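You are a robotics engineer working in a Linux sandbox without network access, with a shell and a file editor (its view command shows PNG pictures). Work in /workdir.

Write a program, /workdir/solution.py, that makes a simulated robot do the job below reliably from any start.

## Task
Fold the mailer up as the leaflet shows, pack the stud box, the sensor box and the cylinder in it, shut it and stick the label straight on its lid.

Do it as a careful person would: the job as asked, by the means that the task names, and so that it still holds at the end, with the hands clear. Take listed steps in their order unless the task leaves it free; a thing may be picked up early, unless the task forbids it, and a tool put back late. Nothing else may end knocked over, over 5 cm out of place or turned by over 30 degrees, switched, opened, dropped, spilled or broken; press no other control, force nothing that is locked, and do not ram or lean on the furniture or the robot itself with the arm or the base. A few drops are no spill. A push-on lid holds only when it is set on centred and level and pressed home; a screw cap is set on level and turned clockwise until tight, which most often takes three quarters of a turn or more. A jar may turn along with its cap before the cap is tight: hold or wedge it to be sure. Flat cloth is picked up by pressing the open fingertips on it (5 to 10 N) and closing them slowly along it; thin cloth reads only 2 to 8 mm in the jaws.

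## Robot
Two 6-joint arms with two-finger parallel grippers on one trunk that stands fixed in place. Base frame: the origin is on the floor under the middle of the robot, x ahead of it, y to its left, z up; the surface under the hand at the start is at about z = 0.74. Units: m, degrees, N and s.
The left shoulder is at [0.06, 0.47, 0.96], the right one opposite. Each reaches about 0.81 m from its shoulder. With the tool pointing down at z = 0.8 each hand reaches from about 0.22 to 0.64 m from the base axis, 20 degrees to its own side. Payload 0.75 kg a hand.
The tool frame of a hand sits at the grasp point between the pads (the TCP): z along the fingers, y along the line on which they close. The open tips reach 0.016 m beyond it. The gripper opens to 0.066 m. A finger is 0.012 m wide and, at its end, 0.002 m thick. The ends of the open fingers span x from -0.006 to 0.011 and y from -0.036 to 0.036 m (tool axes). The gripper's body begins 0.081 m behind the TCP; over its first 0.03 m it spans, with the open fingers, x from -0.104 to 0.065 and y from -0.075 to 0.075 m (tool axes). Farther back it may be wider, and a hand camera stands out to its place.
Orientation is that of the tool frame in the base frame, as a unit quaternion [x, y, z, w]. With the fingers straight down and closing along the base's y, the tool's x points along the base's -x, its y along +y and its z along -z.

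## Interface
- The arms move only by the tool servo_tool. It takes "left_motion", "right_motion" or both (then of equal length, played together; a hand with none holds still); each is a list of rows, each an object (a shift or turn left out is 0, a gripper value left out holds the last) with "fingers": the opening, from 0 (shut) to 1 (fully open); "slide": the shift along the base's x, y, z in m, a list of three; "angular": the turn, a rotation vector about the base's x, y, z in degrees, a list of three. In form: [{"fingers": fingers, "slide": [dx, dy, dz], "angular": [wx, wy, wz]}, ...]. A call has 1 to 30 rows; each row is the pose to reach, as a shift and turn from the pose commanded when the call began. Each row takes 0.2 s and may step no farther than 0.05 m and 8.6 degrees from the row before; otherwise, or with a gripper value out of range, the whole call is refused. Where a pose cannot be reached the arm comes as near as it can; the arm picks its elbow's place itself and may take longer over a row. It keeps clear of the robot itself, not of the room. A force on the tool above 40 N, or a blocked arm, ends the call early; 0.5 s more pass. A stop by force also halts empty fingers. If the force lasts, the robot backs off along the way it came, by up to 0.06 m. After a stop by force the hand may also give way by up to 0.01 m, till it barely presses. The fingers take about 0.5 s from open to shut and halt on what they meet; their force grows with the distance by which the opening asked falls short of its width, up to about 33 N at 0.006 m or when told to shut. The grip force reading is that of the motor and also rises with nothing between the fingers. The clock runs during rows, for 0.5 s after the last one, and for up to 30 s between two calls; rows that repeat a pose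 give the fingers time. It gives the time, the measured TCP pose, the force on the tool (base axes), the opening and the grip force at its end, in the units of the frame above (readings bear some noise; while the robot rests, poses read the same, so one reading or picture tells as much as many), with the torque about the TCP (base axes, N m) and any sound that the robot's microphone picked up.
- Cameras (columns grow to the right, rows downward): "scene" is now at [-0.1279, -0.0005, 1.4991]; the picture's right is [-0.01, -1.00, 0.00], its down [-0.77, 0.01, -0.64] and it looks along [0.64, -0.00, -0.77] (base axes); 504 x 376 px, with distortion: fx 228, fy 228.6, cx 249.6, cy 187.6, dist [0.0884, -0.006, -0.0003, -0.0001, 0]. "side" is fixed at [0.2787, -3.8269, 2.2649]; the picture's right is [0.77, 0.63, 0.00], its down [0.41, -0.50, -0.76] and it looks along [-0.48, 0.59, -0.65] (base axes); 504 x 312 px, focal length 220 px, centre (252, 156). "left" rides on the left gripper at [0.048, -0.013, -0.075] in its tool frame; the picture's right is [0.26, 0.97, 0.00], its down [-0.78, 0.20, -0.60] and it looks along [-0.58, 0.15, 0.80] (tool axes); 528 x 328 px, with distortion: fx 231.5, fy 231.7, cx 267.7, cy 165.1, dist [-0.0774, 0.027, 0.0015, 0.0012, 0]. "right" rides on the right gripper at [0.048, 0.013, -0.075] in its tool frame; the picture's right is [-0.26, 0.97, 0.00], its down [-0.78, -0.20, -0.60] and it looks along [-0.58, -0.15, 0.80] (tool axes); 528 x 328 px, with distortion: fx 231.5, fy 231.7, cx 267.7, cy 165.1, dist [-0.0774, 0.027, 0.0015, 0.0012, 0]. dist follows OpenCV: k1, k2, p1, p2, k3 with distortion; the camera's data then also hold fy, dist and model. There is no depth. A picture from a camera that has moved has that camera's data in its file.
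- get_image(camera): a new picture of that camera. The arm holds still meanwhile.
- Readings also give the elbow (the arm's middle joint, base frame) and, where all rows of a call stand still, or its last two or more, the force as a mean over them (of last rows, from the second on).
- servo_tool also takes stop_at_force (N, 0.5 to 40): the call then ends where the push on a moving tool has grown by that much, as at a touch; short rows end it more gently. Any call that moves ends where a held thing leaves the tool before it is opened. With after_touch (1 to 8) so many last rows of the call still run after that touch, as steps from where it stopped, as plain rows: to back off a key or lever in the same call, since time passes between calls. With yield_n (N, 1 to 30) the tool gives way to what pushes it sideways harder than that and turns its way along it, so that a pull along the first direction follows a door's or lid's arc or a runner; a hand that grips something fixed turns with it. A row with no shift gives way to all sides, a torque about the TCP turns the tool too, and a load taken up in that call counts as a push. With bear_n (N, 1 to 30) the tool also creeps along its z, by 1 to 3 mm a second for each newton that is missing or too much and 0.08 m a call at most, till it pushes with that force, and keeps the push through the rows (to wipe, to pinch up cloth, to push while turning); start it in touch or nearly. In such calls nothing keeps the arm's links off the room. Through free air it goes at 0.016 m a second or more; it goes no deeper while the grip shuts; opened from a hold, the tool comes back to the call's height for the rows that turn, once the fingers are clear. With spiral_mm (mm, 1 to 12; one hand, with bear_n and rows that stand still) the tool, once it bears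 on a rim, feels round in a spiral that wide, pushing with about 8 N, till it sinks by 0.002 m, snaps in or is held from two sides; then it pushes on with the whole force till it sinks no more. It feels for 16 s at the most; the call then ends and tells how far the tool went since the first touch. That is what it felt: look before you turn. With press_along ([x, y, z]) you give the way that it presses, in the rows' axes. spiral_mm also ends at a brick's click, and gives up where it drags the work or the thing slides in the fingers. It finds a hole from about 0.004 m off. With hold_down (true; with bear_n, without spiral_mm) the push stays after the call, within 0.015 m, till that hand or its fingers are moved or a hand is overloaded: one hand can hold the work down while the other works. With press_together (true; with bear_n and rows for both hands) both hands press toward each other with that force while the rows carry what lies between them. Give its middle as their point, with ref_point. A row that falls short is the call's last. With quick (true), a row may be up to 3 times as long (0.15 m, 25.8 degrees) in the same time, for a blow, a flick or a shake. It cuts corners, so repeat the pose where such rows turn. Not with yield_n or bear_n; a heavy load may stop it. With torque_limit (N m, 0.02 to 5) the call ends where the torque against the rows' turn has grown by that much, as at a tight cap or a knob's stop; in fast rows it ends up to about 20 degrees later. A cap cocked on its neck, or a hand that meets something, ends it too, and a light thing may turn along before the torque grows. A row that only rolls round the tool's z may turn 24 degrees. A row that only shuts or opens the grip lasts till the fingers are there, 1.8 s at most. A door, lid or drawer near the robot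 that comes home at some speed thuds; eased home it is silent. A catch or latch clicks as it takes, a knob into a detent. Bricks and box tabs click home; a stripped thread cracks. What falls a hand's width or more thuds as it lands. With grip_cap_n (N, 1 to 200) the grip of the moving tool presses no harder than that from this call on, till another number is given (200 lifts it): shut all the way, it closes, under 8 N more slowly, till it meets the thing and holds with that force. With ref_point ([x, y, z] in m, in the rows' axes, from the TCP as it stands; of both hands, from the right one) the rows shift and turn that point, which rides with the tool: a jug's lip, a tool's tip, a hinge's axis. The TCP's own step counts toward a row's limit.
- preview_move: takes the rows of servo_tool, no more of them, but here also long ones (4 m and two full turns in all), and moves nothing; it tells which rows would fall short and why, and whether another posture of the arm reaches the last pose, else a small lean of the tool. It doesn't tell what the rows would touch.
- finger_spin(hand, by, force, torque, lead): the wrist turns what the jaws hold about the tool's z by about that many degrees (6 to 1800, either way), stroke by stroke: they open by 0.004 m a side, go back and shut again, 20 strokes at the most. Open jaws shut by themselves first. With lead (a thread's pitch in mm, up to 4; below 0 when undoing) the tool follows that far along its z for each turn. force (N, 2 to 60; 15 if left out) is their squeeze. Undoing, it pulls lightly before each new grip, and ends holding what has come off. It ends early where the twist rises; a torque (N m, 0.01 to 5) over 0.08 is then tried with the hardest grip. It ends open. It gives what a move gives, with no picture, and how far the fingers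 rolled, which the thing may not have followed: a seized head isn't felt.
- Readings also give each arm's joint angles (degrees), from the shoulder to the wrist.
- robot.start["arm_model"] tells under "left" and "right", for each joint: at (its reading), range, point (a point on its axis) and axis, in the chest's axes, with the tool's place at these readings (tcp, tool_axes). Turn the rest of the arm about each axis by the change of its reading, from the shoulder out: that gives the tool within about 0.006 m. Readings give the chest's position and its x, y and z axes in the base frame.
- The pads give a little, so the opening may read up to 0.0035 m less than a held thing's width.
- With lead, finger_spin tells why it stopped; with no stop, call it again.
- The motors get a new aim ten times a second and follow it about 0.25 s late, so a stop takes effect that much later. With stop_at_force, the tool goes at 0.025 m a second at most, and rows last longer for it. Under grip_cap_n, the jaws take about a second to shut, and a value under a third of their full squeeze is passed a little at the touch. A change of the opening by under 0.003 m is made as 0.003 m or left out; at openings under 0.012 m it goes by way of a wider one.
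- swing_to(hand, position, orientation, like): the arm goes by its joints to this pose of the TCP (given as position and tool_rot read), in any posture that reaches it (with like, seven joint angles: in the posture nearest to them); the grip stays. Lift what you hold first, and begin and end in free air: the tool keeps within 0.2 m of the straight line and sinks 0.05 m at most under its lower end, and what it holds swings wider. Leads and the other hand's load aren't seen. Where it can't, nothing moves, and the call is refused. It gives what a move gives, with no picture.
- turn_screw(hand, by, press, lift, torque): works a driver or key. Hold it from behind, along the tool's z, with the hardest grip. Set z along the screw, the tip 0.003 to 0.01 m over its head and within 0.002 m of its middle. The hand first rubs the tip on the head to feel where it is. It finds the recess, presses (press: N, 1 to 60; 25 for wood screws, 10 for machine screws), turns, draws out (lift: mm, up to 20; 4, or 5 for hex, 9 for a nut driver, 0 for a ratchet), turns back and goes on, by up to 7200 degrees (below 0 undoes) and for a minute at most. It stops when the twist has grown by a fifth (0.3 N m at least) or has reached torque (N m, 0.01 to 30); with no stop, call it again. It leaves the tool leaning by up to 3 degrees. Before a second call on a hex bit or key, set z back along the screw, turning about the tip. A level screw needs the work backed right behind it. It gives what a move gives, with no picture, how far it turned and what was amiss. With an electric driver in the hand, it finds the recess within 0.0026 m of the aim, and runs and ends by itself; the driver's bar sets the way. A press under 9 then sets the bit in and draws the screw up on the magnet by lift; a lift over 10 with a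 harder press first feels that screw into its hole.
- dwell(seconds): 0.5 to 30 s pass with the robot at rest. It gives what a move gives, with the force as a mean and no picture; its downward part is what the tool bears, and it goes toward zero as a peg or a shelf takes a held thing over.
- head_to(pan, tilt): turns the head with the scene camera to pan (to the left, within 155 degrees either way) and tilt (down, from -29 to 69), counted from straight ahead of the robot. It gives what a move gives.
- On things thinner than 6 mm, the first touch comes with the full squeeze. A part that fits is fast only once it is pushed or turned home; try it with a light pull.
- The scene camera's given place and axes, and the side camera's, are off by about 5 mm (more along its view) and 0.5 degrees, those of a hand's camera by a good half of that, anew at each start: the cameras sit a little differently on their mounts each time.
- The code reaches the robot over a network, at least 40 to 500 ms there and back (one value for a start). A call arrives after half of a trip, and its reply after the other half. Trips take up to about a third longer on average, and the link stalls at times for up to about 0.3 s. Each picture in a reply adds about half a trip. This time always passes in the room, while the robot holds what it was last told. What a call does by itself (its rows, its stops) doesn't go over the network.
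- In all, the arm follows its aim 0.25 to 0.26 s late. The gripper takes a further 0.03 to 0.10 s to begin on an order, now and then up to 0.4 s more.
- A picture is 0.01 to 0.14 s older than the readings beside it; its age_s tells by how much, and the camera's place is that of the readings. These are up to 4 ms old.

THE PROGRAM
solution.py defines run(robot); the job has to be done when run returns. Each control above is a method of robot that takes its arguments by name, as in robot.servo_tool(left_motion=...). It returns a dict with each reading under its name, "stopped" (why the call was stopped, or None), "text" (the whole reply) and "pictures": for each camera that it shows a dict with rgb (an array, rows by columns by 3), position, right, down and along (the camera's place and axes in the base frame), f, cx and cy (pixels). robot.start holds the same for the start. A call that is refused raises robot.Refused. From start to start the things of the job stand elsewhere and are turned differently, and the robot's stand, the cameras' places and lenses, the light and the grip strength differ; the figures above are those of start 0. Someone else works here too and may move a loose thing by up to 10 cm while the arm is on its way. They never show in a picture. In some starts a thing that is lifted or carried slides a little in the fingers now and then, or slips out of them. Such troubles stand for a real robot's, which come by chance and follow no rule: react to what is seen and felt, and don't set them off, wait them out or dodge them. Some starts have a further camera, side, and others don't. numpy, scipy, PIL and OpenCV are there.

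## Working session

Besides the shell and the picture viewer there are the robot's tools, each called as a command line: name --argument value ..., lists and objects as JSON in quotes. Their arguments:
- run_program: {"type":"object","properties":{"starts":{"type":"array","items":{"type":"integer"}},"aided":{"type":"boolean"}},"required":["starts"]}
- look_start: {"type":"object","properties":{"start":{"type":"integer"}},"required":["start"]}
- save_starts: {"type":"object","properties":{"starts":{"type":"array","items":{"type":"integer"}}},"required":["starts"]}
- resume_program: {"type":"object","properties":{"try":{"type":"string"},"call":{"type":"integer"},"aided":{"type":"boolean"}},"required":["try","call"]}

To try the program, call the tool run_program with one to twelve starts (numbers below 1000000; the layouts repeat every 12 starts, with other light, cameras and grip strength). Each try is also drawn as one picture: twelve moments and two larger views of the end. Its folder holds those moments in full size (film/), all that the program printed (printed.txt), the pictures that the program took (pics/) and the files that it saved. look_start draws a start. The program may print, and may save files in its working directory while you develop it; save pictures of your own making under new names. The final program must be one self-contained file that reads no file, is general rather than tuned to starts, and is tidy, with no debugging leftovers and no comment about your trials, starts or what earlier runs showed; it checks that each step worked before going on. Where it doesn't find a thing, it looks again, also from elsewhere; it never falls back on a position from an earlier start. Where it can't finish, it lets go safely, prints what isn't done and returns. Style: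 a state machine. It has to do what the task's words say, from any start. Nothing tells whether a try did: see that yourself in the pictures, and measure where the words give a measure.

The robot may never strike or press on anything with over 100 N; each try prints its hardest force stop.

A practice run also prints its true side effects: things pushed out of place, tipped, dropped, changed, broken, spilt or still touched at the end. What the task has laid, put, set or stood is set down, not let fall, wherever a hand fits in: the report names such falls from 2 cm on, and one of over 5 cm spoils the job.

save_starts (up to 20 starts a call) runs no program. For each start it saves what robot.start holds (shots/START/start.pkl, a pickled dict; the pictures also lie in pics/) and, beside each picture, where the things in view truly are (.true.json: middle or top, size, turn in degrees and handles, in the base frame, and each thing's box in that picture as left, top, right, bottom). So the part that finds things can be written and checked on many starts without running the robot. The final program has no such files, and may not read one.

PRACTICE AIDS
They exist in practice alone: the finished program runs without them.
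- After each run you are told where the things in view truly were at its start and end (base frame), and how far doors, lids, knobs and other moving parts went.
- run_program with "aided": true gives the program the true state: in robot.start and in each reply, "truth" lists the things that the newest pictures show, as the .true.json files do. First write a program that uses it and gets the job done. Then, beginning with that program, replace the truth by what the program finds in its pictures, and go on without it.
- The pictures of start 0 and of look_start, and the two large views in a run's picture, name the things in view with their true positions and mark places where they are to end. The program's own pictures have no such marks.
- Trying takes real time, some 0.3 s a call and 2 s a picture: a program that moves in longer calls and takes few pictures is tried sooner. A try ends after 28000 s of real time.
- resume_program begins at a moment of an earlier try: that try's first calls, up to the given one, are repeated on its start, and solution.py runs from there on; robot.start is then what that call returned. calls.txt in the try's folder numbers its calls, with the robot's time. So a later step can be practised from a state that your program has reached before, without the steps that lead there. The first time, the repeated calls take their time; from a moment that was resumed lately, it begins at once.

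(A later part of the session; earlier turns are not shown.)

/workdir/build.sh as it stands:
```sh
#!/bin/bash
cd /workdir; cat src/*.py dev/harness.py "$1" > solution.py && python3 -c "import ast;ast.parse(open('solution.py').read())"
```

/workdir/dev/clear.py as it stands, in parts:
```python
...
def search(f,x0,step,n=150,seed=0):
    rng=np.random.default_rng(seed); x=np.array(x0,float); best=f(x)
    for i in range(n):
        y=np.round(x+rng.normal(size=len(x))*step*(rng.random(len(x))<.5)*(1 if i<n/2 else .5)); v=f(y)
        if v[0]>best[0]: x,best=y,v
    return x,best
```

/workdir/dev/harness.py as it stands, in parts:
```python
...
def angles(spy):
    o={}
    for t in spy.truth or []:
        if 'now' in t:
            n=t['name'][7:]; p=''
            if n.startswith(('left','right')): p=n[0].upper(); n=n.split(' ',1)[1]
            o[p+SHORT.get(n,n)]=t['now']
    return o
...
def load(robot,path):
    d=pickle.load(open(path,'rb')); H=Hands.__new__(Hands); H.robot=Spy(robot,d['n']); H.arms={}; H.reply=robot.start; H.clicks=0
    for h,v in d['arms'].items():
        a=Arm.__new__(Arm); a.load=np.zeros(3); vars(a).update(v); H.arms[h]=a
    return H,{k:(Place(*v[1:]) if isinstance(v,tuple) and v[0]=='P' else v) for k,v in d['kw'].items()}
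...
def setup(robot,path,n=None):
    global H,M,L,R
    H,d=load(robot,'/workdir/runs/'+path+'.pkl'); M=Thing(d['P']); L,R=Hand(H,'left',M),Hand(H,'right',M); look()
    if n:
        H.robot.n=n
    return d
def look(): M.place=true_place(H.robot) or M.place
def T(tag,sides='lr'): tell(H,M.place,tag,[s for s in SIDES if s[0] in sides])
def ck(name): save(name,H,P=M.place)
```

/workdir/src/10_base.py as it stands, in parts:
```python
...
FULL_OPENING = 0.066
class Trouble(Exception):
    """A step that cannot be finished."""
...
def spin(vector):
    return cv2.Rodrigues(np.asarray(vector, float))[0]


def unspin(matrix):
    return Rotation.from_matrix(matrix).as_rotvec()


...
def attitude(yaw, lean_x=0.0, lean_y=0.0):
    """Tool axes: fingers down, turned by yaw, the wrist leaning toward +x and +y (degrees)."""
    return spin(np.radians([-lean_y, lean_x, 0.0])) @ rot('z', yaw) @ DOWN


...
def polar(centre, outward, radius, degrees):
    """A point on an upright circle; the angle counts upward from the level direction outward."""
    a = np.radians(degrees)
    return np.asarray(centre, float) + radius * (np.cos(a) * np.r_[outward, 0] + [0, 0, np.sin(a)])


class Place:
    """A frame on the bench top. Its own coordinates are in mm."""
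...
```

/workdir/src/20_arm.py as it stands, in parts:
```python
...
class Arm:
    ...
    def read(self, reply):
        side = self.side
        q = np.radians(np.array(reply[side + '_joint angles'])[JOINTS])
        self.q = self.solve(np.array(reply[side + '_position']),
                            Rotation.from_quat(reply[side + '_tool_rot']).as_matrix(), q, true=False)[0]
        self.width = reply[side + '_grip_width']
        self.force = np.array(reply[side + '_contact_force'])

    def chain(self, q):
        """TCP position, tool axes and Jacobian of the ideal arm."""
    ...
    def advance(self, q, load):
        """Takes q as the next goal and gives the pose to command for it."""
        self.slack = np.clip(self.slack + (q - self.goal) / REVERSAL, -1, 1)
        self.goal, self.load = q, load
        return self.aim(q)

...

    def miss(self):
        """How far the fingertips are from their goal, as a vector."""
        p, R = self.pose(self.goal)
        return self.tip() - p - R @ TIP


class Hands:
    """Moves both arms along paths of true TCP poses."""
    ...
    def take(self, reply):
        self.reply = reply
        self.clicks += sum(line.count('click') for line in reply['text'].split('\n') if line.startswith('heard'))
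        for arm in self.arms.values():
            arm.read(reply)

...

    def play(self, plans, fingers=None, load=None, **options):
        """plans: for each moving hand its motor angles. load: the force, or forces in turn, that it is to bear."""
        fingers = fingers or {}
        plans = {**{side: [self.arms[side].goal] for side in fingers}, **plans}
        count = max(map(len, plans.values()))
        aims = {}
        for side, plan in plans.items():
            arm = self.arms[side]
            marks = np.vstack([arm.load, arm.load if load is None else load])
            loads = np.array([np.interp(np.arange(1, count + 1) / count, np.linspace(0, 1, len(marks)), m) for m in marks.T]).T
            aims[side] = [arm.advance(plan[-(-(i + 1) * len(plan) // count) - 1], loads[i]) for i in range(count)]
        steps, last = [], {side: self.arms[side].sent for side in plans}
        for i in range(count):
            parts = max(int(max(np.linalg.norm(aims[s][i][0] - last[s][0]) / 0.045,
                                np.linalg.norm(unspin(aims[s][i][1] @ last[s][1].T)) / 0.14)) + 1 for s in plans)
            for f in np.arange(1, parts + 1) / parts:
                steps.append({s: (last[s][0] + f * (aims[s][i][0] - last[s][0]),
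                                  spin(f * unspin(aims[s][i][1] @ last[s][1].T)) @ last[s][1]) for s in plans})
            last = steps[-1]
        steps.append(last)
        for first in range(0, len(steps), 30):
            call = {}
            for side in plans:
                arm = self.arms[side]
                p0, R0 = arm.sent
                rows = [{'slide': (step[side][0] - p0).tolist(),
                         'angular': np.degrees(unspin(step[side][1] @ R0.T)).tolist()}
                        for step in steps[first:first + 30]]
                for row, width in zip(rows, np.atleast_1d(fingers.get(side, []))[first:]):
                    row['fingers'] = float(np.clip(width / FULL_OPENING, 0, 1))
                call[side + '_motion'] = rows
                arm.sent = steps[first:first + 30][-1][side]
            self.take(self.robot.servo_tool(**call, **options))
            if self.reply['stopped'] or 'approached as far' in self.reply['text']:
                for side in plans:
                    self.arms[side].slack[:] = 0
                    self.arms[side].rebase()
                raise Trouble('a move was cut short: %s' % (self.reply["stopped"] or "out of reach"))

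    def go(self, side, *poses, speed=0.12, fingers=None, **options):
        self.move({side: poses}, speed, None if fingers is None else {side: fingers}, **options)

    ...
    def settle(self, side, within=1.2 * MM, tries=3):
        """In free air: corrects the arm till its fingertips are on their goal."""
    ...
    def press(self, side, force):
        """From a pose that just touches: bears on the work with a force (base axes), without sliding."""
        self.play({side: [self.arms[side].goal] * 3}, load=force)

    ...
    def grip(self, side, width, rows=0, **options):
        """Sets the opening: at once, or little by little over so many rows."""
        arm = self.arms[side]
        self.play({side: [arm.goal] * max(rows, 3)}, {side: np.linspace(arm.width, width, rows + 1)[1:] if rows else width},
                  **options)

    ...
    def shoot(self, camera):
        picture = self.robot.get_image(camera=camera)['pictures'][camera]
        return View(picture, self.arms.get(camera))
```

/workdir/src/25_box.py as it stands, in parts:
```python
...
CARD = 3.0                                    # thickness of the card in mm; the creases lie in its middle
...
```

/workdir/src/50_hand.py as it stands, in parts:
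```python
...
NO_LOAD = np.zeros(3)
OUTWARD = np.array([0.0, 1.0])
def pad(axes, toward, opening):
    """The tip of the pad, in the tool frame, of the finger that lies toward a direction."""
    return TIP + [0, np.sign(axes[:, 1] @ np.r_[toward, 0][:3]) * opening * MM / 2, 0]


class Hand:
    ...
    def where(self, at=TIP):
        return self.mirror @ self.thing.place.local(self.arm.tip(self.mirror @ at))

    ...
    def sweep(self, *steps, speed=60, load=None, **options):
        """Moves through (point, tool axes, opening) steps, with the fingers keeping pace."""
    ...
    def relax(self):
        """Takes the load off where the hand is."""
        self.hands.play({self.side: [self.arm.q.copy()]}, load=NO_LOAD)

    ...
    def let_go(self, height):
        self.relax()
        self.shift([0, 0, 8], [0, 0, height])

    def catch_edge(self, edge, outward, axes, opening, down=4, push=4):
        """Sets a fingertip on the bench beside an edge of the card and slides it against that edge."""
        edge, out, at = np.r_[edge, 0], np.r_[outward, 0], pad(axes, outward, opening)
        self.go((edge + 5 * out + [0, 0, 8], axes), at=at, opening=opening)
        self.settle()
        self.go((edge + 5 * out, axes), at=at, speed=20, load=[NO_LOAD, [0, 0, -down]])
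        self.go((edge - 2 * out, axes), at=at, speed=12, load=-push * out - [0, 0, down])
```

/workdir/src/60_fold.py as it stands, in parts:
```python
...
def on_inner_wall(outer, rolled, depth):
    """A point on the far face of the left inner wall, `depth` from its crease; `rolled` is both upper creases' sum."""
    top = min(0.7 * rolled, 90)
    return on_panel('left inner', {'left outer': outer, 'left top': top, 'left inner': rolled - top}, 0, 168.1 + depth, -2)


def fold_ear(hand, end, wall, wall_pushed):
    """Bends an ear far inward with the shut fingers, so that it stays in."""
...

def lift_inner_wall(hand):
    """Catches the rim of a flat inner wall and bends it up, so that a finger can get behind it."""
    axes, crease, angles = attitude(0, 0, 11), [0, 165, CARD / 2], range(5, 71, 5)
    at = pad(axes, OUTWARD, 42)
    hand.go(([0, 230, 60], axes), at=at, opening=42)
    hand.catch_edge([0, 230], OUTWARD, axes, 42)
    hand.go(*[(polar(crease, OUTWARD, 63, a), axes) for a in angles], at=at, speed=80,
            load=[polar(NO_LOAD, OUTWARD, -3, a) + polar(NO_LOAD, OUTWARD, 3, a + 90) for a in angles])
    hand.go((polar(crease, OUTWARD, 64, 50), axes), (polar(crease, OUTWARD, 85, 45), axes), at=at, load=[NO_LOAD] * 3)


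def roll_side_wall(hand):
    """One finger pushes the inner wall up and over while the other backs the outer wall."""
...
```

View /workdir/runs/048_start2/film.png

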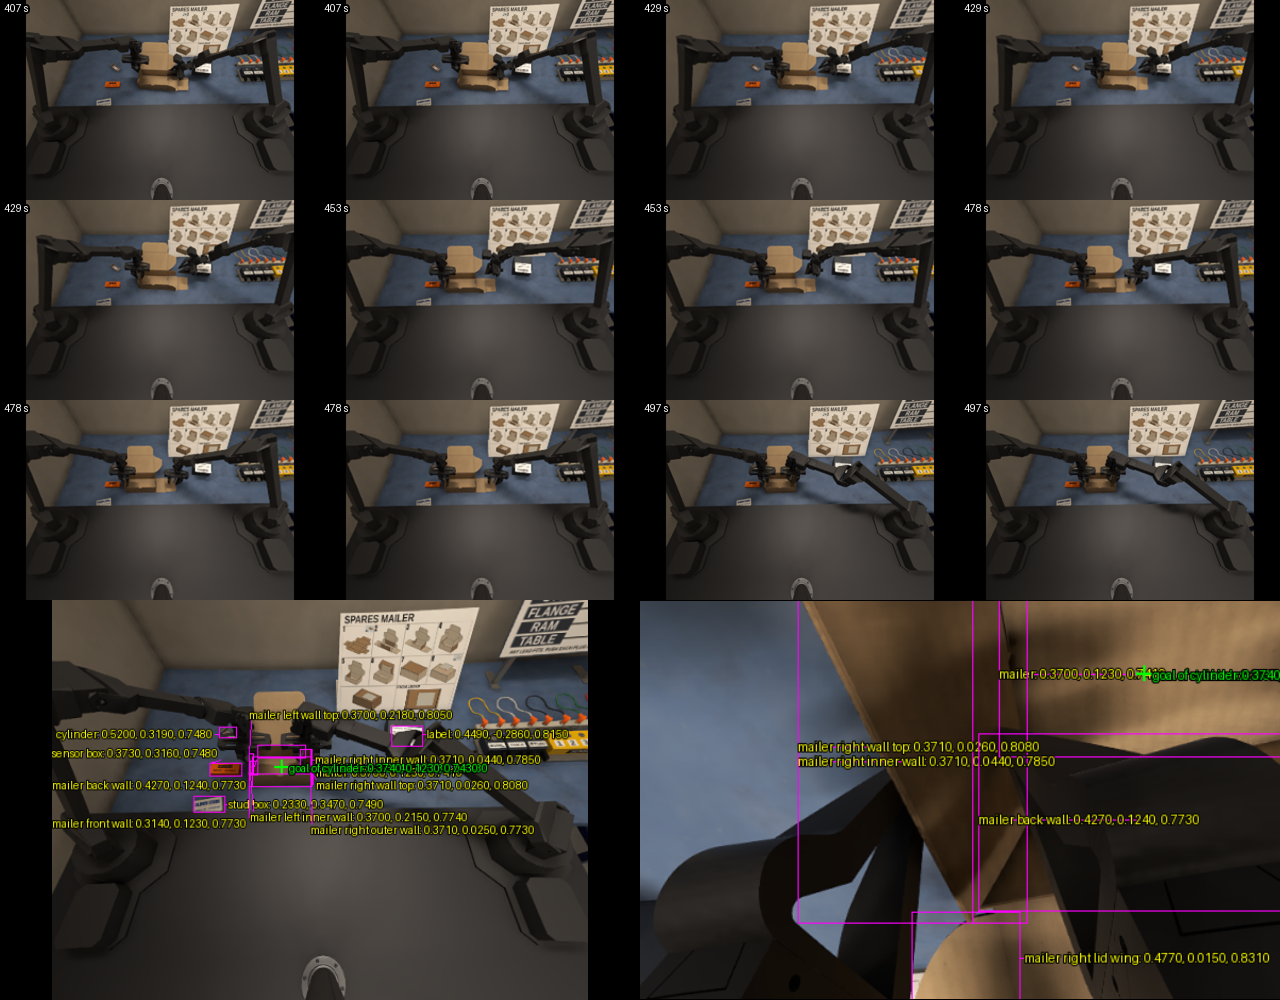

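```bash
cd /workdir && python3 - <<'E'
s=open('src/20_arm.py').read()
a=s.index("    def play(self"); b=s.index("    def go(self, side, *poses")
s=s[:a]+'''    def play(self, plans, fingers=None, load=None, **options):
        """plans: for each moving hand its motor angles. load: the force, or forces in turn, that it is to bear."""
        fingers = fingers or {}
        plans = {**{side: [self.arms[side].goal] for side in fingers}, **plans}
        count = max(map(len, plans.values()))
        aims = [{} for _ in range(count)]
        for side, plan in plans.items():
            arm = self.arms[side]
            marks = np.vstack([arm.load, arm.load if load is None else load])
            widths = np.atleast_1d(fingers.get(side, np.nan))
            for i, aim in enumerate(aims):
                force = np.array([np.interp((i + 1) / count, np.linspace(0, 1, len(marks)), m) for m in marks.T])
                aim[side] = (*arm.advance(plan[-(-(i + 1) * len(plan) // count) - 1], force), widths[min(i, len(widths) - 1)])
        aims.append(aims[-1])
        while aims:
            aims = aims[self.send(aims, **options):]

    def send(self, aims, carrying=False, **options):
        """Sends as many aims (pose and opening, by hand) as fit into one call. Gives the number that are done."""
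        first = last = {side: self.arms[side].sent for side in aims[0]}
        call, source = {side + '_motion': [] for side in first}, []
        for i, aim in enumerate(aims):
            ways = {s: (aim[s][0] - last[s][0], unspin(aim[s][1] @ last[s][1].T)) for s in aim}
            parts = max(int(max(np.linalg.norm(shift) / 0.045, np.linalg.norm(turn) / 0.14)) + 1 for shift, turn in ways.values())
            if len(source) + parts > 30:
                break
            for side, (shift, turn) in ways.items():
                for f in np.arange(1, parts + 1) / parts:
                    row = {'slide': (last[side][0] + f * shift - first[side][0]).tolist(),
                           'angular': np.degrees(unspin(spin(f * turn) @ last[side][1] @ first[side][1].T)).tolist()}
                    if np.isfinite(aim[side][2]):
                        row['fingers'] = float(np.clip(aim[side][2] / FULL_OPENING, 0, 1))
                    call[side + '_motion'].append(row)
                self.arms[side].sent = aim[side][:2]
            source, last = source + [i] * parts, aim
        self.take(self.robot.servo_tool(**call, **options))
        stopped = self.reply['stopped'] or 'out of reach' * ('approached as far' in self.reply['text'])
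        if not stopped:
            return source[-1] + 1
        for side in first:
            self.arms[side].sent = self.arms[side].chain(self.arms[side].q)[:2]
        row = re.search(r'row (\\d+)', stopped)
        if 'left the tool' in stopped and row and not carrying:
            return min(source[min(int(row[1]), len(source)) - 1], len(aims) - 1)
        for side in first:
            self.arms[side].stand()
        raise Trouble('a move was cut short (%s)' % stopped)

'''+s[b:]
s=s.replace('''    def miss(self):''','''    def stand(self):
        """After a stop: wants the arm where it is, with no load."""
        self.goal, self.load, self.slack = self.q.copy(), np.zeros(3), np.zeros(6)

    def miss(self):''')
open('src/20_arm.py','w').write(s)
s=open('src/10_base.py').read()
s="import re\n\n"+s
open('src/10_base.py','w').write(s)
E
cat > dev/e17.py <<'E'
def run(robot):
    setup(robot,'048_start2/ck_rlifted'); A=attitude(0)
    roll_side_wall(R); T('rolled')
    R.go(([0,82,34],A),opening=40,speed=60); T('a','r'); R.go(([0,82,17],A),speed=50); R.settle(); T('b','r')
    R.sweep(([0,95,17],A,0),speed=12); T('pinch','r'); R.grip(0,cap=8); T('cap','r'); R.go(([0,95,7],A),speed=20,load=[0,0,-12]); T('wipe','r')
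    R.grip(30); R.relax(); T('open','r'); R.go(([0,95,80],A)); R.go(([0,94,80],A),opening=0); R.settle(); R.go(([0,94,66],A),speed=30); R.press([0,0,-15]); T('press','r'); R.let_go(30);  T('end'); H.shoot('scene'); ck('box')
E
./build.sh dev/e17.py
```

```text
(no output)
```

resume_program --try "048_start2" --call 236 --aided true

```text
start 2: the program crashed; ended at 496 s after 3 calls; force stops 0; side effects: spares box right side is still touched; spares box right inner is still touched; spares box left side is still touched; spares box left inner is still touched; picture: runs/049_start2/film.png
truly, at the start (base frame, m): mailer middle [0.291, 0.009, 0.741], turned -95.0 degrees; stud box middle [0.233, 0.347, 0.749], turned -79.0 degrees; mailer inside top [0.295, 0.008, 0.743], turned -95.0 degrees; sensor box middle [0.373, 0.317, 0.748], turned -90.0 degrees; cylinder middle [0.52, 0.319, 0.748], turned 50.0 degrees; label middle [0.449, -0.286, 0.815], turned -99.0 degrees; mailer back wall middle [0.379, 0.0, 0.741], turned to -0.0 degrees (shut 90.0, open 0.0); mailer right outer wall middle [0.279, -0.121, 0.741], turned to -0.0 degrees (shut 90.0, open 0.0); mailer front wall middle [0.204, 0.017, 0.741], turned to 0.0 degrees (shut 90.0, open 0.0); mailer right back ear middle [0.366, -0.119, 0.741], turned to 0.0 degrees (shut 90.0, open 0.0); mailer right wall top middle [0.276, -0.155, 0.741], turned to 0.0 degrees (shut 90.0, open 0.0); mailer right inner wall middle [0.272, -0.189, 0.741], turned to 0.0 degrees (shut 90.0, open 0.0); mailer left outer wall middle [0.303, 0.138, 0.741], turned to -0.0 degrees (shut 90.0, open 0.0); mailer lid middle [0.465, -0.008, 0.741], turned to -0.0 degrees (shut 90.0, open 0.0); mailer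 left back ear middle [0.389, 0.12, 0.741], turned to 0.0 degrees (shut 90.0, open 0.0); mailer left front ear middle [0.216, 0.136, 0.741], turned to -0.0 degrees (shut 90.0, open 0.0)
truly, at the end (base frame, m): mailer middle [0.37, 0.123, 0.741], turned -90.0 degrees; stud box middle [0.233, 0.347, 0.749], turned -79.0 degrees; mailer inside top [0.374, 0.123, 0.743], turned -90.0 degrees; sensor box middle [0.373, 0.316, 0.748], turned -90.0 degrees; cylinder middle [0.52, 0.319, 0.748], turned 50.0 degrees; label middle [0.449, -0.286, 0.815], turned -99.0 degrees; mailer right inner wall middle [0.371, 0.043, 0.785], turned to 138.1 degrees (shut 90.0, open 0.0); mailer left wall top middle [0.37, 0.218, 0.805], turned to 81.9 degrees (shut 90.0, open 0.0); mailer left inner wall middle [0.37, 0.215, 0.774], turned to 98.5 degrees (shut 90.0, open 0.0); mailer left outer wall middle [0.37, 0.221, 0.773], turned to 90.0 degrees (shut 90.0, open 0.0); mailer right outer wall middle [0.371, 0.025, 0.773], turned to 90.4 degrees (shut 90.0, open 0.0); mailer right wall top middle [0.371, 0.026, 0.808], turned to 8.6 degrees (shut 90.0, open 0.0); mailer back wall middle [0.427, 0.124, 0.773], turned to 89.6 degrees (shut 90.0, open 0.0); mailer left lid wing middle [0.472, 0.234, 0.836], turned to -0.4 degrees (shut 90.0, open 0.0); mailer front wall middle [0.314, 0.123, 0.773], turned to 90.1 degrees (shut 90.0, open 0.0); mailer right lid wing middle [0.477, 0.014, 0.831], turned to -14.5 degrees (shut 90.0, open 0.0)
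truly, parts that move: mailer back wall turns from 90 (shut) to 0 (open) degrees: -0 at the start, -0 to 91.1 on the way, 89.6 at the end; mailer right outer wall turns from 90 (shut) to 0 (open) degrees: -0 at the start, -0.4 to 90.4 on the way, 90.4 at the end; mailer front wall turns from 90 (shut) to 0 (open) degrees: 0 at the start, 0 to 90.1 on the way, 90.1 at the end; mailer right back ear turns from 90 (shut) to 0 (open) degrees: 0 at the start, -9.4 to 158.1 on the way, 91.4 at the end; mailer right wall top turns from 90 (shut) to 0 (open) degrees: 0 at the start, 0 to 11.2 on the way, 8.6 at the end; mailer right inner wall turns from 90 (shut) to 0 (open) degrees: 0 at the start, -0.1 to 138.1 on the way, 138.1 at the end; mailer left outer wall turns from 90 (shut) to 0 (open) degrees: -0 at the start, -0 to 90 on the way, 90 at the end; mailer lid turns from 90 (shut) to 0 (open) degrees: -0 at the start, -55 to -0 on the way, -55 at the end
239 rolled m(0,0,1,a0,t0) B=90 Lfe=90 Li=98 Lo=90 Lt=82 Rbe=91 Rfe=90 Ri=138 Ro=90 Rt=9 | l(-0,94,36)e(-0,2,1)f(-2,1,15)w8 r(4,-87,35)e(4,-1,3)f(-5,-10,2)w29
Traceback (most recent call last):
  File "solution.py", line 886, in run
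    R.go(([0,82,34],A),opening=40,speed=60); T('a','r'); R.go(([0,82,17],A),speed=50); R.settle(); T('b','r')
    ~~~~^^^^^^^^^^^^^^^^^^^^^^^^^^^^^^^^^^^
  File "solution.py", line 703, in go
    self.hands.go(self.side, *[self.pose(point, axes, at) for point, axes in steps], speed=speed * MM,
    ~~~~~~~~~~~~~^^^^^^^^^^^^^^^^^^^^^^^^^^^^^^^^^^^^^^^^^^^^^^^^^^^^^^^^^^^^^^^^^^^^^^^^^^^^^^^^^^^^^
  File "solution.py", line 313, in go
    self.move({side: poses}, speed, None if fingers is None else {side: fingers}, **options)
    ~~~~~~~~~^^^^^^^^^^^^^^^^^^^^^^^^^^^^^^^^^^^^^^^^^^^^^^^^^^^^^^^^^^^^^^^^^^^^^^^^^^^^^^^
  File "solution.py", line 262, in move
    self.play({side: self.trace(side, poses, speed) for side, poses in paths.items()}, fingers, **options)
                     ~~~~~~~~~~^^^^^^^^^^^^^^^^^^^^
  File "solution.py", line 255, in trace
    raise Trouble('the %s hand cannot reach %s' % (side, np.round(p, 3)))
<run_path>.Trouble: the right hand cannot reach [0.4 0.  0.8]
```

```bash
cd /workdir && sed -i 's/A=attitude(0)/A=attitude(0,-15)/' dev/e17.py && ./build.sh dev/e17.py
```

```text
(no output)
```

resume_program --try "048_start2" --call 236 --aided true

```text
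start 2: the program ran to its end; ended at 529 s after 23 calls; force stops 0; side effects: spares box left side is still touched; spares box left inner is still touched; picture: runs/050_start2/film.png
truly, at the start (base frame, m): mailer middle [0.291, 0.009, 0.741], turned -95.0 degrees; stud box middle [0.233, 0.347, 0.749], turned -79.0 degrees; mailer inside top [0.295, 0.008, 0.743], turned -95.0 degrees; sensor box middle [0.373, 0.317, 0.748], turned -90.0 degrees; cylinder middle [0.52, 0.319, 0.748], turned 50.0 degrees; label middle [0.449, -0.286, 0.815], turned -99.0 degrees; mailer back wall middle [0.379, 0.0, 0.741], turned to -0.0 degrees (shut 90.0, open 0.0); mailer right outer wall middle [0.279, -0.121, 0.741], turned to -0.0 degrees (shut 90.0, open 0.0); mailer front wall middle [0.204, 0.017, 0.741], turned to 0.0 degrees (shut 90.0, open 0.0); mailer right back ear middle [0.366, -0.119, 0.741], turned to 0.0 degrees (shut 90.0, open 0.0); mailer right wall top middle [0.276, -0.155, 0.741], turned to 0.0 degrees (shut 90.0, open 0.0); mailer right inner wall middle [0.272, -0.189, 0.741], turned to 0.0 degrees (shut 90.0, open 0.0); mailer left outer wall middle [0.303, 0.138, 0.741], turned to -0.0 degrees (shut 90.0, open 0.0); mailer lid middle [0.465, -0.008, 0.741], turned to -0.0 degrees (shut 90.0, open 0.0); mailer left back ear middle [0.389, 0.12, 0.741], turned to 0.0 degrees (shut 90.0, open 0.0); mailer left front ear middle [0.216, 0.136, 0.741], turned to -0.0 degrees (shut 90.0, open 0.0)
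truly, at the end (base frame, m): mailer middle [0.371, 0.123, 0.741], turned -90.0 degrees; stud box middle [0.233, 0.347, 0.749], turned -79.0 degrees; mailer inside top [0.375, 0.123, 0.743], turned -90.0 degrees; sensor box middle [0.373, 0.316, 0.748], turned -90.0 degrees; cylinder middle [0.52, 0.319, 0.748], turned 50.0 degrees; label middle [0.449, -0.286, 0.815], turned -99.0 degrees; mailer left wall top middle [0.37, 0.218, 0.805], turned to 83.2 degrees (shut 90.0, open 0.0); mailer left inner wall middle [0.37, 0.214, 0.774], turned to 97.2 degrees (shut 90.0, open 0.0); mailer left outer wall middle [0.37, 0.221, 0.773], turned to 89.8 degrees (shut 90.0, open 0.0); mailer left back ear middle [0.402, 0.218, 0.772], turned to 89.5 degrees (shut 90.0, open 0.0); mailer right inner wall middle [0.371, 0.013, 0.806], turned to 80.2 degrees (shut 90.0, open 0.0); mailer right wall top middle [0.372, -0.017, 0.793], turned to 31.9 degrees (shut 90.0, open 0.0); mailer right outer wall middle [0.371, 0.004, 0.766], turned to 50.2 degrees (shut 90.0, open 0.0); mailer left lid wing middle [0.471, 0.234, 0.837], turned to -0.4 degrees (shut 90.0, open 0.0); mailer back wall middle [0.427, 0.123, 0.773], turned to 89.7 degrees (shut 90.0, open 0.0); mailer right lid wing middle [0.476, 0.014, 0.832], turned to -14.5 degrees (shut 90.0, open 0.0)
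truly, parts that move: mailer back wall turns from 90 (shut) to 0 (open) degrees: -0 at the start, -0 to 89.7 on the way, 89.7 at the end; mailer right outer wall turns from 90 (shut) to 0 (open) degrees: -0 at the start, -0 to 90.5 on the way, 50.2 at the end; mailer front wall turns from 90 (shut) to 0 (open) degrees: 0 at the start, 0 to 90.1 on the way, 90.1 at the end; mailer right back ear turns from 90 (shut) to 0 (open) degrees: 0 at the start, 0 to 91.4 on the way, 90.6 at the end; mailer right wall top turns from 90 (shut) to 0 (open) degrees: 0 at the start, 0 to 60.1 on the way, 31.9 at the end; mailer right inner wall turns from 90 (shut) to 0 (open) degrees: 0 at the start, 0 to 138.2 on the way, 80.2 at the end; mailer left outer wall turns from 90 (shut) to 0 (open) degrees: -0 at the start, -0 to 90.3 on the way, 89.8 at the end; mailer lid turns from 90 (shut) to 0 (open) degrees: -0 at the start, -54.9 to -0 on the way, -54.9 at the end
239 rolled m(0,0,1,a0,t0) B=90 Li=98 Lo=90 Lt=82 Rbe=91 Rfe=90 Ri=138 Ro=90 Rt=9 | l(-0,94,36)e(-0,2,1)f(-2,1,16)w8 r(4,-87,36)e(4,-1,3)f(-5,-10,2)w29
240 a m(0,0,1,a0,t0) B=90 F=90 Li=98 Lo=90 Lt=82 Rbe=90 Rfe=89 Ri=133 Ro=88 Rt=8 | r(-1,-83,33)e(-1,-1,-1)f(5,9,-2)w40
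244 b m(0,0,2,a0,t0) B=90 F=90 Li=98 Lo=90 Lt=82 Rbe=90 Rfe=90 Ri=136 Ro=89 Rt=7 | r(0,-82,17)e(-0,0,-0)f(4,13,-4)w40
245 pinch m(1,0,3,a0,t1) B=90 Li=98 Lo=90 Lt=83 Rbe=90 Rfe=90 Ri=123 Ro=90 Rt=56 | r(-0,-96,16)e(-0,-1,-1)f(5,12,1)w8
246 cap m(1,0,3,a0,t1) B=90 Li=98 Lo=90 Lt=83 Rbe=90 Rfe=90 Ri=121 Ro=90 Rt=59 | r(-0,-97,16)e(-0,-2,-1)f(4,11,-0)w9
247 wipe m(1,0,1,a0,t0) B=90 Li=98 Lo=90 Lt=83 Rbe=90 Rfe=90 Ri=120 Ro=90 Rt=60 | r(-0,-97,11)e(-0,-2,4)f(-1,2,14)w9
249 open m(1,0,2,a1,t0) B=90 Li=98 Lo=90 Lt=83 Rbe=90 Rfe=90 Ri=123 Ro=90 Rt=52 | r(-0,-103,8)e(-0,-2,2)f(3,10,-2)w30
256 press m(1,0,1,a0,t0) Li=97 Lo=90 Lt=83 Rbe=90 Rfe=90 Ri=88 Ro=50 Rt=33 Rw=-14 | r(0,-93,69)e(0,1,3)f(3,4,20)w0
258 end m(1,0,1,a0,t0) B=90 Li=97 Lo=90 Lt=83 Rbe=91 Rfe=87 Ri=80 Ro=50 Rt=32 | l(0,93,36)e(0,1,1)f(-0,2,15)w8 r(0,-95,98)e(-0,-1,-1)f(-1,-1,-3)w0
checkpoint box at call 259
```

```bash
cd /workdir
python3 - <<'E'
s=open('/workdir/src/60_fold.py').read()
a=s.index("def lift_inner_wall")
s=s[:a]+'''def lift_side_wall(hand):
    """Catches the rim of a flat side wall, stands it up whole, and then breaks the crease along its top."""
    def axes(lean):
        return attitude(0, -10, lean)

    at, foot, top, angles = pad(axes(11), OUTWARD, 60), [0, 98.2, CARD / 2], [0, 99.7, 64.6], range(3, 70, 3)
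    hand.go(([0, 230, 60], axes(11)), at=at, opening=60)
    hand.catch_edge([0, 230], OUTWARD, axes(11), 60)
    hand.go(*[(polar(foot, OUTWARD, 130, a), axes(11)) for a in angles], at=at, speed=80,
            load=[polar(NO_LOAD, OUTWARD, -3, a) + polar(NO_LOAD, OUTWARD, 2, a + 90) for a in angles])
    hand.go(([0, 122, 112], axes(11)), ([0, 104, 100], axes(14)), ([0, 101, 88], axes(16)), at=at, speed=60, load=[NO_LOAD] * 4)
    hand.go(*[(polar(top, OUTWARD, 23, a), axes(20)) for a in (105, 120, 135, 150, 165)], at=at, speed=40)
    hand.go(([0, 100, 95], axes(20)), ([0, 140, 105], axes(20)), ([0, 170, 150], axes(20)), at=at, speed=80)


def roll_side_wall(hand):
    """One finger pushes the inner wall up and over while the other backs the outer wall."""
    def touch(outer, rolled, depth, lean, opening=None):
        axes, inner = attitude(0, -10, lean), on_inner_wall(outer, rolled, depth)
        opening = (100.2 - inner[1]) / axes[1, 1] if opening is None else opening
        return inner + axes[:, 1] * opening / 2, axes, opening

    point, axes, _ = touch(45, 35, 24, 30, 20)
    hand.go((point + [0, 35, 60], axes), (point + [0, 35, 0], axes), opening=20)
    hand.sweep(*[touch(*step) for step in ((45, 35, 24, 30, 20), (60, 42, 24, 30, 30), (75, 50, 24, 30, 45), (88, 60, 24, 30, 50),
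                                           (90, 75, 26, 30, 46), (90, 90, 29, 28), (90, 105, 32, 22), (90, 120, 34, 14),
                                           (90, 135, 37, 7), (90, 150, 42, 0))])


def lock_side_wall(hand):
    """Squeezes the double wall low down, then wipes it downward till its tabs click into their slots."""
    axes = attitude(0, -10)
    hand.sweep(([0, 84, 17], axes, 34), speed=30)
    hand.sweep(([0, 95, 17], axes, 0), speed=12)
    hand.grip(0, cap=7)
    hand.go(([0, 95, 7], axes), speed=20, load=[0, 0, -14])
'''
open('/workdir/src/60_fold.py','w').write(s)
s=open('/workdir/dev/harness.py').read()
s+='''def verbose(sides='lr'):
    """print the state after every call"""
    take=Hands.take
    def t(self,reply): take(self,reply); T('.',sides)
    Hands.take=t
'''
open('/workdir/dev/harness.py','w').write(s)
E
cat > dev/e18.py <<'E'
def run(robot):
    setup(robot,'048_start2/ck_leftlocked'); A=attitude(0)
    M.place=Place(.36,.10,0); L.go(([0,95,37],A),speed=60); L.go(([0,95,35],A),speed=30,load=[0,0,-3]); T('moved'); look()
    R.go(([0,200,110],attitude(-90,0,35)),opening=0)
    for end in ('back','front'):
        fold_ear(R,end,89,(89,89)); T('ear')
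    look(); ck('rears'); verbose('r'); lift_side_wall(R); look(); ck('rlifted')
    roll_side_wall(R); lock_side_wall(R); print(H.clicks)
    R.grip(30); R.relax(); R.go(([0,95,100],attitude(0,-10))); H.shoot('scene'); ck('box')
E
./build.sh dev/e18.py
```

```text
(no output)
```

resume_program --try "048_start2" --call 218 --aided true

```text
start 2: the program ran to its end; ended at 513 s after 29 calls; force stops 0; side effects: spares box left side is still touched; spares box left inner is still touched; picture: runs/051_start2/film.png
truly, at the start (base frame, m): mailer middle [0.291, 0.009, 0.741], turned -95.0 degrees; stud box middle [0.233, 0.347, 0.749], turned -79.0 degrees; mailer inside top [0.295, 0.008, 0.743], turned -95.0 degrees; sensor box middle [0.373, 0.317, 0.748], turned -90.0 degrees; cylinder middle [0.52, 0.319, 0.748], turned 50.0 degrees; label middle [0.449, -0.286, 0.815], turned -99.0 degrees; mailer back wall middle [0.379, 0.0, 0.741], turned to -0.0 degrees (shut 90.0, open 0.0); mailer right outer wall middle [0.279, -0.121, 0.741], turned to -0.0 degrees (shut 90.0, open 0.0); mailer front wall middle [0.204, 0.017, 0.741], turned to 0.0 degrees (shut 90.0, open 0.0); mailer right back ear middle [0.366, -0.119, 0.741], turned to 0.0 degrees (shut 90.0, open 0.0); mailer right wall top middle [0.276, -0.155, 0.741], turned to 0.0 degrees (shut 90.0, open 0.0); mailer right inner wall middle [0.272, -0.189, 0.741], turned to 0.0 degrees (shut 90.0, open 0.0); mailer left outer wall middle [0.303, 0.138, 0.741], turned to -0.0 degrees (shut 90.0, open 0.0); mailer lid middle [0.465, -0.008, 0.741], turned to -0.0 degrees (shut 90.0, open 0.0); mailer left back ear middle [0.389, 0.12, 0.741], turned to 0.0 degrees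 (shut 90.0, open 0.0); mailer left front ear middle [0.216, 0.136, 0.741], turned to -0.0 degrees (shut 90.0, open 0.0)
truly, at the end (base frame, m): mailer middle [0.36, 0.103, 0.741], turned -90.0 degrees; stud box middle [0.233, 0.347, 0.749], turned -79.0 degrees; mailer inside top [0.364, 0.103, 0.743], turned -90.0 degrees; sensor box middle [0.373, 0.316, 0.748], turned -90.0 degrees; cylinder middle [0.52, 0.319, 0.748], turned 50.0 degrees; label middle [0.449, -0.286, 0.815], turned -99.0 degrees; mailer left wall top middle [0.359, 0.197, 0.805], turned to 81.9 degrees (shut 90.0, open 0.0); mailer left inner wall middle [0.359, 0.195, 0.774], turned to 98.5 degrees (shut 90.0, open 0.0); mailer left outer wall middle [0.359, 0.201, 0.773], turned to 90.2 degrees (shut 90.0, open 0.0); mailer left back ear middle [0.39, 0.198, 0.771], turned to 89.7 degrees (shut 90.0, open 0.0); mailer right front ear middle [0.33, 0.007, 0.771], turned to 88.5 degrees (shut 90.0, open 0.0); mailer right back ear middle [0.392, 0.009, 0.771], turned to 91.0 degrees (shut 90.0, open 0.0); mailer left lid wing middle [0.458, 0.214, 0.838], turned to -0.4 degrees (shut 90.0, open 0.0); mailer right lid wing middle [0.463, -0.006, 0.834], turned to -13.0 degrees (shut 90.0, open 0.0); mailer back wall middle [0.416, 0.103, 0.773], turned to 91.1 degrees (shut 90.0, open 0.0); mailer front wall middle [0.304, 0.102, 0.773], turned to 91.2 degrees (shut 90.0, open 0.0)
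truly, parts that move: mailer back wall turns from 90 (shut) to 0 (open) degrees: -0 at the start, -0 to 91.1 on the way, 91.1 at the end; mailer right outer wall turns from 90 (shut) to 0 (open) degrees: -0 at the start, -0.4 to -0 on the way, 0 at the end; mailer front wall turns from 90 (shut) to 0 (open) degrees: 0 at the start, 0 to 91.2 on the way, 91.2 at the end; mailer right back ear turns from 90 (shut) to 0 (open) degrees: 0 at the start, -9.4 to 159.9 on the way, 91 at the end; mailer right wall top turns from 90 (shut) to 0 (open) degrees: 0 at the start, 0 to 2.7 on the way, 2.7 at the end; mailer right inner wall turns from 90 (shut) to 0 (open) degrees: 0 at the start, -1.5 to 0 on the way, -1.3 at the end; mailer left outer wall turns from 90 (shut) to 0 (open) degrees: -0 at the start, -0 to 90.2 on the way, 90.2 at the end; mailer lid turns from 90 (shut) to 0 (open) degrees: -0 at the start, -54.9 to -0 on the way, -54.7 at the end
220 moved m(-1,2,1,a0,t0) B=91 F=88 Lfe=90 Li=99 Lo=90 Lt=82 Rbe=-9 | l(-2,95,36)e(-2,0,1)f(1,-0,10)w8 r(68,-228,75)e(-1,0,-1)f(3,1,-3)w30
225 ear m(0,0,1,a0,t0) Lfe=90 Li=99 Lo=90 Lt=82 Rbe=92 Rw=-13 | l(-0,93,36)e(-1,0,1)f(-1,-1,11)w8 r(25,-160,85)e(2,1,-0)f(4,4,-2)w0
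229 ear m(1,0,1,a1,t0) B=90 Lfe=90 Li=99 Lo=90 Lt=82 Rfe=88 | l(-0,94,36)e(-1,1,1)f(-1,1,12)w8 r(-21,-160,86)e(2,1,0)f(3,3,-2)w0
checkpoint rears at call 229
230 . m(0,0,1,a0,t0) B=90 F=90 Lfe=90 Li=99 Lo=90 Lt=82 | r(-1,-200,66)e(-0,1,0)f(-3,-4,-0)w60
231 . m(0,0,1,a0,t0) B=90 Lfe=90 Li=99 Lo=90 Lt=82 Rbe=92 | r(-0,-205,15)e(0,0,1)f(1,1,1)w60
232 . m(0,0,1,a0,t0) B=90 F=90 Lfe=90 Li=99 Lo=90 Lt=82 | r(0,-206,7)e(1,-1,1)f(-1,-1,12)w60
233 . m(0,0,1,a0,t0) B=90 Lfe=90 Li=99 Lo=90 Lt=82 Rbe=92 | r(0,-202,7)e(1,-3,2)f(-5,-15,12)w61
234 . m(0,0,2,a-1,t0) B=90 F=90 Lfe=90 Li=99 Lo=90 Lt=82 Rbe=92 Rfe=88 Rw=-13 | r(-4,-113,126)e(-4,3,-2)f(-4,-6,-1)w60
235 . m(0,0,2,a-1,t0) B=90 F=90 Lfe=90 Li=99 Lo=90 Lt=82 Rbe=92 Rfe=88 Rw=-13 | r(1,-72,95)e(2,1,-1)f(1,2,2)w60
236 . m(0,0,2,a-1,t0) B=90 F=90 Lfe=90 Li=99 Lo=90 Lt=82 Rbe=92 Rfe=88 lid=-55 | r(-0,-48,80)e(1,1,-1)f(-4,-6,0)w60
237 . m(0,0,2,a-1,t0) B=90 F=90 Lfe=90 Li=99 Lo=90 Lt=82 Rbe=92 Rw=-13 lid=-55 | r(-1,-141,160)e(0,1,-0)f(4,5,-1)w60
checkpoint rlifted at call 237
238 . m(0,0,2,a0,t0) B=90 F=90 Lfe=90 Li=99 Lo=90 Lt=82 Ri=-2 Rt=2 | r(2,-195,71)e(2,-0,1)f(0,0,2)w20
239 . m(0,0,1,a0,t0) B=90 F=90 Lfe=90 Li=99 Lo=90 Lt=82 Rbe=92 Rfe=89 Rt=2 | r(-1,-84,28)e(-1,1,-1)f(-4,-8,1)w31
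240 . m(0,0,1,a0,t0) B=90 F=90 Lfe=90 Li=99 Lo=90 Lt=82 Rbe=92 Rfe=88 Rt=2 | r(-0,-83,17)e(-0,1,-0)f(-4,-7,0)w34
241 . m(0,0,1,a0,t0) B=89 Lfe=90 Li=99 Lo=90 Lt=82 Rbe=94 Rfe=94 Rt=2 | r(1,-93,16)e(1,2,-1)f(5,7,-0)w2
242 . m(0,0,2,a0,t0) B=89 Lfe=90 Li=99 Lo=90 Lt=82 Rbe=93 Rfe=93 Rt=2 | r(1,-94,16)e(1,1,-1)f(3,8,0)w3
243 . m(0,0,1,a0,t0) Lfe=90 Li=98 Lo=90 Lt=82 Rbe=91 Rfe=91 Ri=-2 Rt=2 | r(1,-96,5)e(1,-1,-2)f(-2,-4,15)w3
0
244 . m(0,1,1,a1,t0) Lfe=90 Li=98 Lo=90 Lt=82 Rbe=91 Rfe=88 Rt=3 | r(2,-98,5)e(2,-3,-2)f(-5,-9,18)w29
245 . m(0,1,1,a1,t0) Lfe=90 Li=98 Lo=90 Lt=82 Rbe=91 Rfe=88 Rt=3 | r(2,-99,5)e(0,-0,0)f(-2,-3,11)w29
246 . m(0,1,1,a1,t0) B=91 F=91 Lfe=90 Li=98 Lo=90 Lt=82 Rbe=91 Rfe=88 Rw=-13 | r(-1,-95,100)e(-1,0,0)f(1,3,-2)w30
checkpoint box at call 247
```

```bash
cd /workdir && cat > dev/e19.py <<'E'
def run(robot):
    setup(robot,'051_start2/ck_rears'); foot=[0,98.2,1.5]
    for lx,ly,w,push,rad in ((-10,11,60,4,3),(0,11,60,4,3),(0,11,42,4,3),(-10,11,60,4,5),(0,15,42,4,5),(0,11,60,2,2)):
        A=attitude(0,lx,ly); at=pad(A,OUTWARD,w); look()
        R.go(([0,236,25],A),at=at,opening=w); R.catch_edge([0,230],OUTWARD,A,w,push=push); p0=R.where(at)
        out=[]
        for angles_ in ((1.5,3),(5,7)):
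            R.go(*[(polar(foot,OUTWARD,130,a),A) for a in angles_],at=at,speed=80,load=[polar(NO_LOAD,OUTWARD,-rad,a)+polar(NO_LOAD,OUTWARD,2,a+90) for a in angles_])
            a=angles(H.robot); out.append((R.where(at),[a.get(k) for k in ('Ro','Rt','Ri')],H['right'].force))
        print(lx,ly,w,push,rad,p0,*out)
        R.go(([0,240,20],A),at=at,load=NO_LOAD)
E
./build.sh dev/e19.py
```

```text
(no output)
```

resume_program --try "051_start2" --call 229 --aided true

```text
start 2: the program ran to its end; ended at 553 s after 54 calls; force stops 0; side effects: spares box left side is still touched; spares box left inner is still touched; picture: runs/052_start2/film.png
truly, at the start (base frame, m): mailer middle [0.291, 0.009, 0.741], turned -95.0 degrees; stud box middle [0.233, 0.347, 0.749], turned -79.0 degrees; mailer inside top [0.295, 0.008, 0.743], turned -95.0 degrees; sensor box middle [0.373, 0.317, 0.748], turned -90.0 degrees; cylinder middle [0.52, 0.319, 0.748], turned 50.0 degrees; label middle [0.449, -0.286, 0.815], turned -99.0 degrees; mailer back wall middle [0.379, 0.0, 0.741], turned to -0.0 degrees (shut 90.0, open 0.0); mailer right outer wall middle [0.279, -0.121, 0.741], turned to -0.0 degrees (shut 90.0, open 0.0); mailer front wall middle [0.204, 0.017, 0.741], turned to 0.0 degrees (shut 90.0, open 0.0); mailer right back ear middle [0.366, -0.119, 0.741], turned to 0.0 degrees (shut 90.0, open 0.0); mailer right wall top middle [0.276, -0.155, 0.741], turned to 0.0 degrees (shut 90.0, open 0.0); mailer right inner wall middle [0.272, -0.189, 0.741], turned to 0.0 degrees (shut 90.0, open 0.0); mailer left outer wall middle [0.303, 0.138, 0.741], turned to -0.0 degrees (shut 90.0, open 0.0); mailer lid middle [0.465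, -0.008, 0.741], turned to -0.0 degrees (shut 90.0, open 0.0); mailer left back ear middle [0.389, 0.12, 0.741], turned to 0.0 degrees (shut 90.0, open 0.0); mailer left front ear middle [0.216, 0.136, 0.741], turned to -0.0 degrees (shut 90.0, open 0.0)
truly, at the end (base frame, m): mailer middle [0.361, 0.104, 0.741], turned -89.0 degrees; stud box middle [0.233, 0.347, 0.749], turned -79.0 degrees; mailer inside top [0.365, 0.104, 0.743], turned -89.0 degrees; sensor box middle [0.373, 0.316, 0.748], turned -90.0 degrees; cylinder middle [0.52, 0.319, 0.748], turned 50.0 degrees; label middle [0.449, -0.286, 0.815], turned -99.0 degrees; mailer left wall top middle [0.36, 0.199, 0.805], turned to 82.1 degrees (shut 90.0, open 0.0); mailer left inner wall middle [0.36, 0.196, 0.774], turned to 98.3 degrees (shut 90.0, open 0.0); mailer left outer wall middle [0.36, 0.202, 0.773], turned to 90.1 degrees (shut 90.0, open 0.0); mailer right inner wall middle [0.364, -0.095, 0.742], turned to 0.8 degrees (shut 90.0, open 0.0); mailer right wall top middle [0.364, -0.061, 0.742], turned to 0.7 degrees (shut 90.0, open 0.0); mailer right outer wall middle [0.363, -0.026, 0.742], turned to -0.0 degrees (shut 90.0, open 0.0); mailer left lid wing middle [0.462, 0.216, 0.836], turned to -0.3 degrees (shut 90.0, open 0.0); mailer back wall middle [0.418, 0.105, 0.773], turned to 89.7 degrees (shut 90.0, open 0.0); mailer front wall middle [0.305, 0.103, 0.773], turned to 90.4 degrees (shut 90.0, open 0.0); mailer right back ear middle [0.394, 0.011, 0.772], turned to 92.4 degrees (shut 90.0, open 0.0)
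truly, parts that move: mailer back wall turns from 90 (shut) to 0 (open) degrees: -0 at the start, -0 to 90.6 on the way, 89.7 at the end; mailer right outer wall turns from 90 (shut) to 0 (open) degrees: -0 at the start, -0 to 3.3 on the way, -0 at the end; mailer front wall turns from 90 (shut) to 0 (open) degrees: 0 at the start, 0 to 90.6 on the way, 90.4 at the end; mailer right back ear turns from 90 (shut) to 0 (open) degrees: 0 at the start, -9.4 to 159.9 on the way, 92.4 at the end; mailer right wall top turns from 90 (shut) to 0 (open) degrees: 0 at the start, 0 to 8.1 on the way, 0.7 at the end; mailer right inner wall turns from 90 (shut) to 0 (open) degrees: 0 at the start, -0.1 to 8.1 on the way, 0.8 at the end; mailer left outer wall turns from 90 (shut) to 0 (open) degrees: -0 at the start, -0 to 90.2 on the way, 90.1 at the end; mailer lid turns from 90 (shut) to 0 (open) degrees: -0 at the start, -54.9 to -0 on the way, -54.9 at the end
-10 11 60 4 3 [ -0.2 230.8   1.7] (array([  0.9, 229.7,   7.8]), [2.1, 0.6, 0.3], array([ 1.4, -6.2, -2.5])) (array([  0.8, 229. ,  17. ]), [3.0, 3.9, 3.6], array([-1. , -6. , -2.7]))
0 11 60 4 3 [ -0.4 231.3   0.7] (array([ -1.2, 230.9,   7.1]), [2.5, 1.1, 0.8], array([ 0. , -6.8, -3.4])) (array([ -0.4, 229.7,  16.8]), [3.3, 4.4, 4.1], array([-0.4, -5.1, -2.2]))
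0 11 42 4 3 [ -0.4 230.9   0.6] (array([ -1.1, 230.6,   6.6]), [2.4, 0.9, 0.6], array([-1.5, -6. , -2.8])) (array([  0.6, 228.9,  17.7]), [2.4, 5.6, 5.5], array([ 1.9, -5. , -1.1]))
-10 11 60 4 5 [ -0.2 232.9   1.7] (array([ -1.2, 229.8,   6. ]), [1.7, 0.5, 0.6], array([-0.3, -8. , -2.6])) (array([ -0.6, 229. ,  15.3]), [2.2, 4.4, 4.1], array([-1.3, -7.8, -2.9]))
0 15 42 4 5 [ -1.4 231.4   0.8] (array([ -1. , 230.6,   6.4]), [2.2, 0.7, 0.6], array([ 0.1, -8.9, -2.5])) (array([ -0.6, 228.6,  17.8]), [-0.0, 8.1, 8.1], array([ 0.8, -8.7, -2.4]))
0 11 60 2 2 [  0.5 235.1   0.6] (array([ -0.9, 230.9,   4.8]), [1.4, 0.5, 0.6], array([-1.2, -3.9, -3.4])) (array([ -0.7, 230.3,  14.5]), [3.3, 3.2, 2.8], array([-1.2, -5.5, -2.7]))
```

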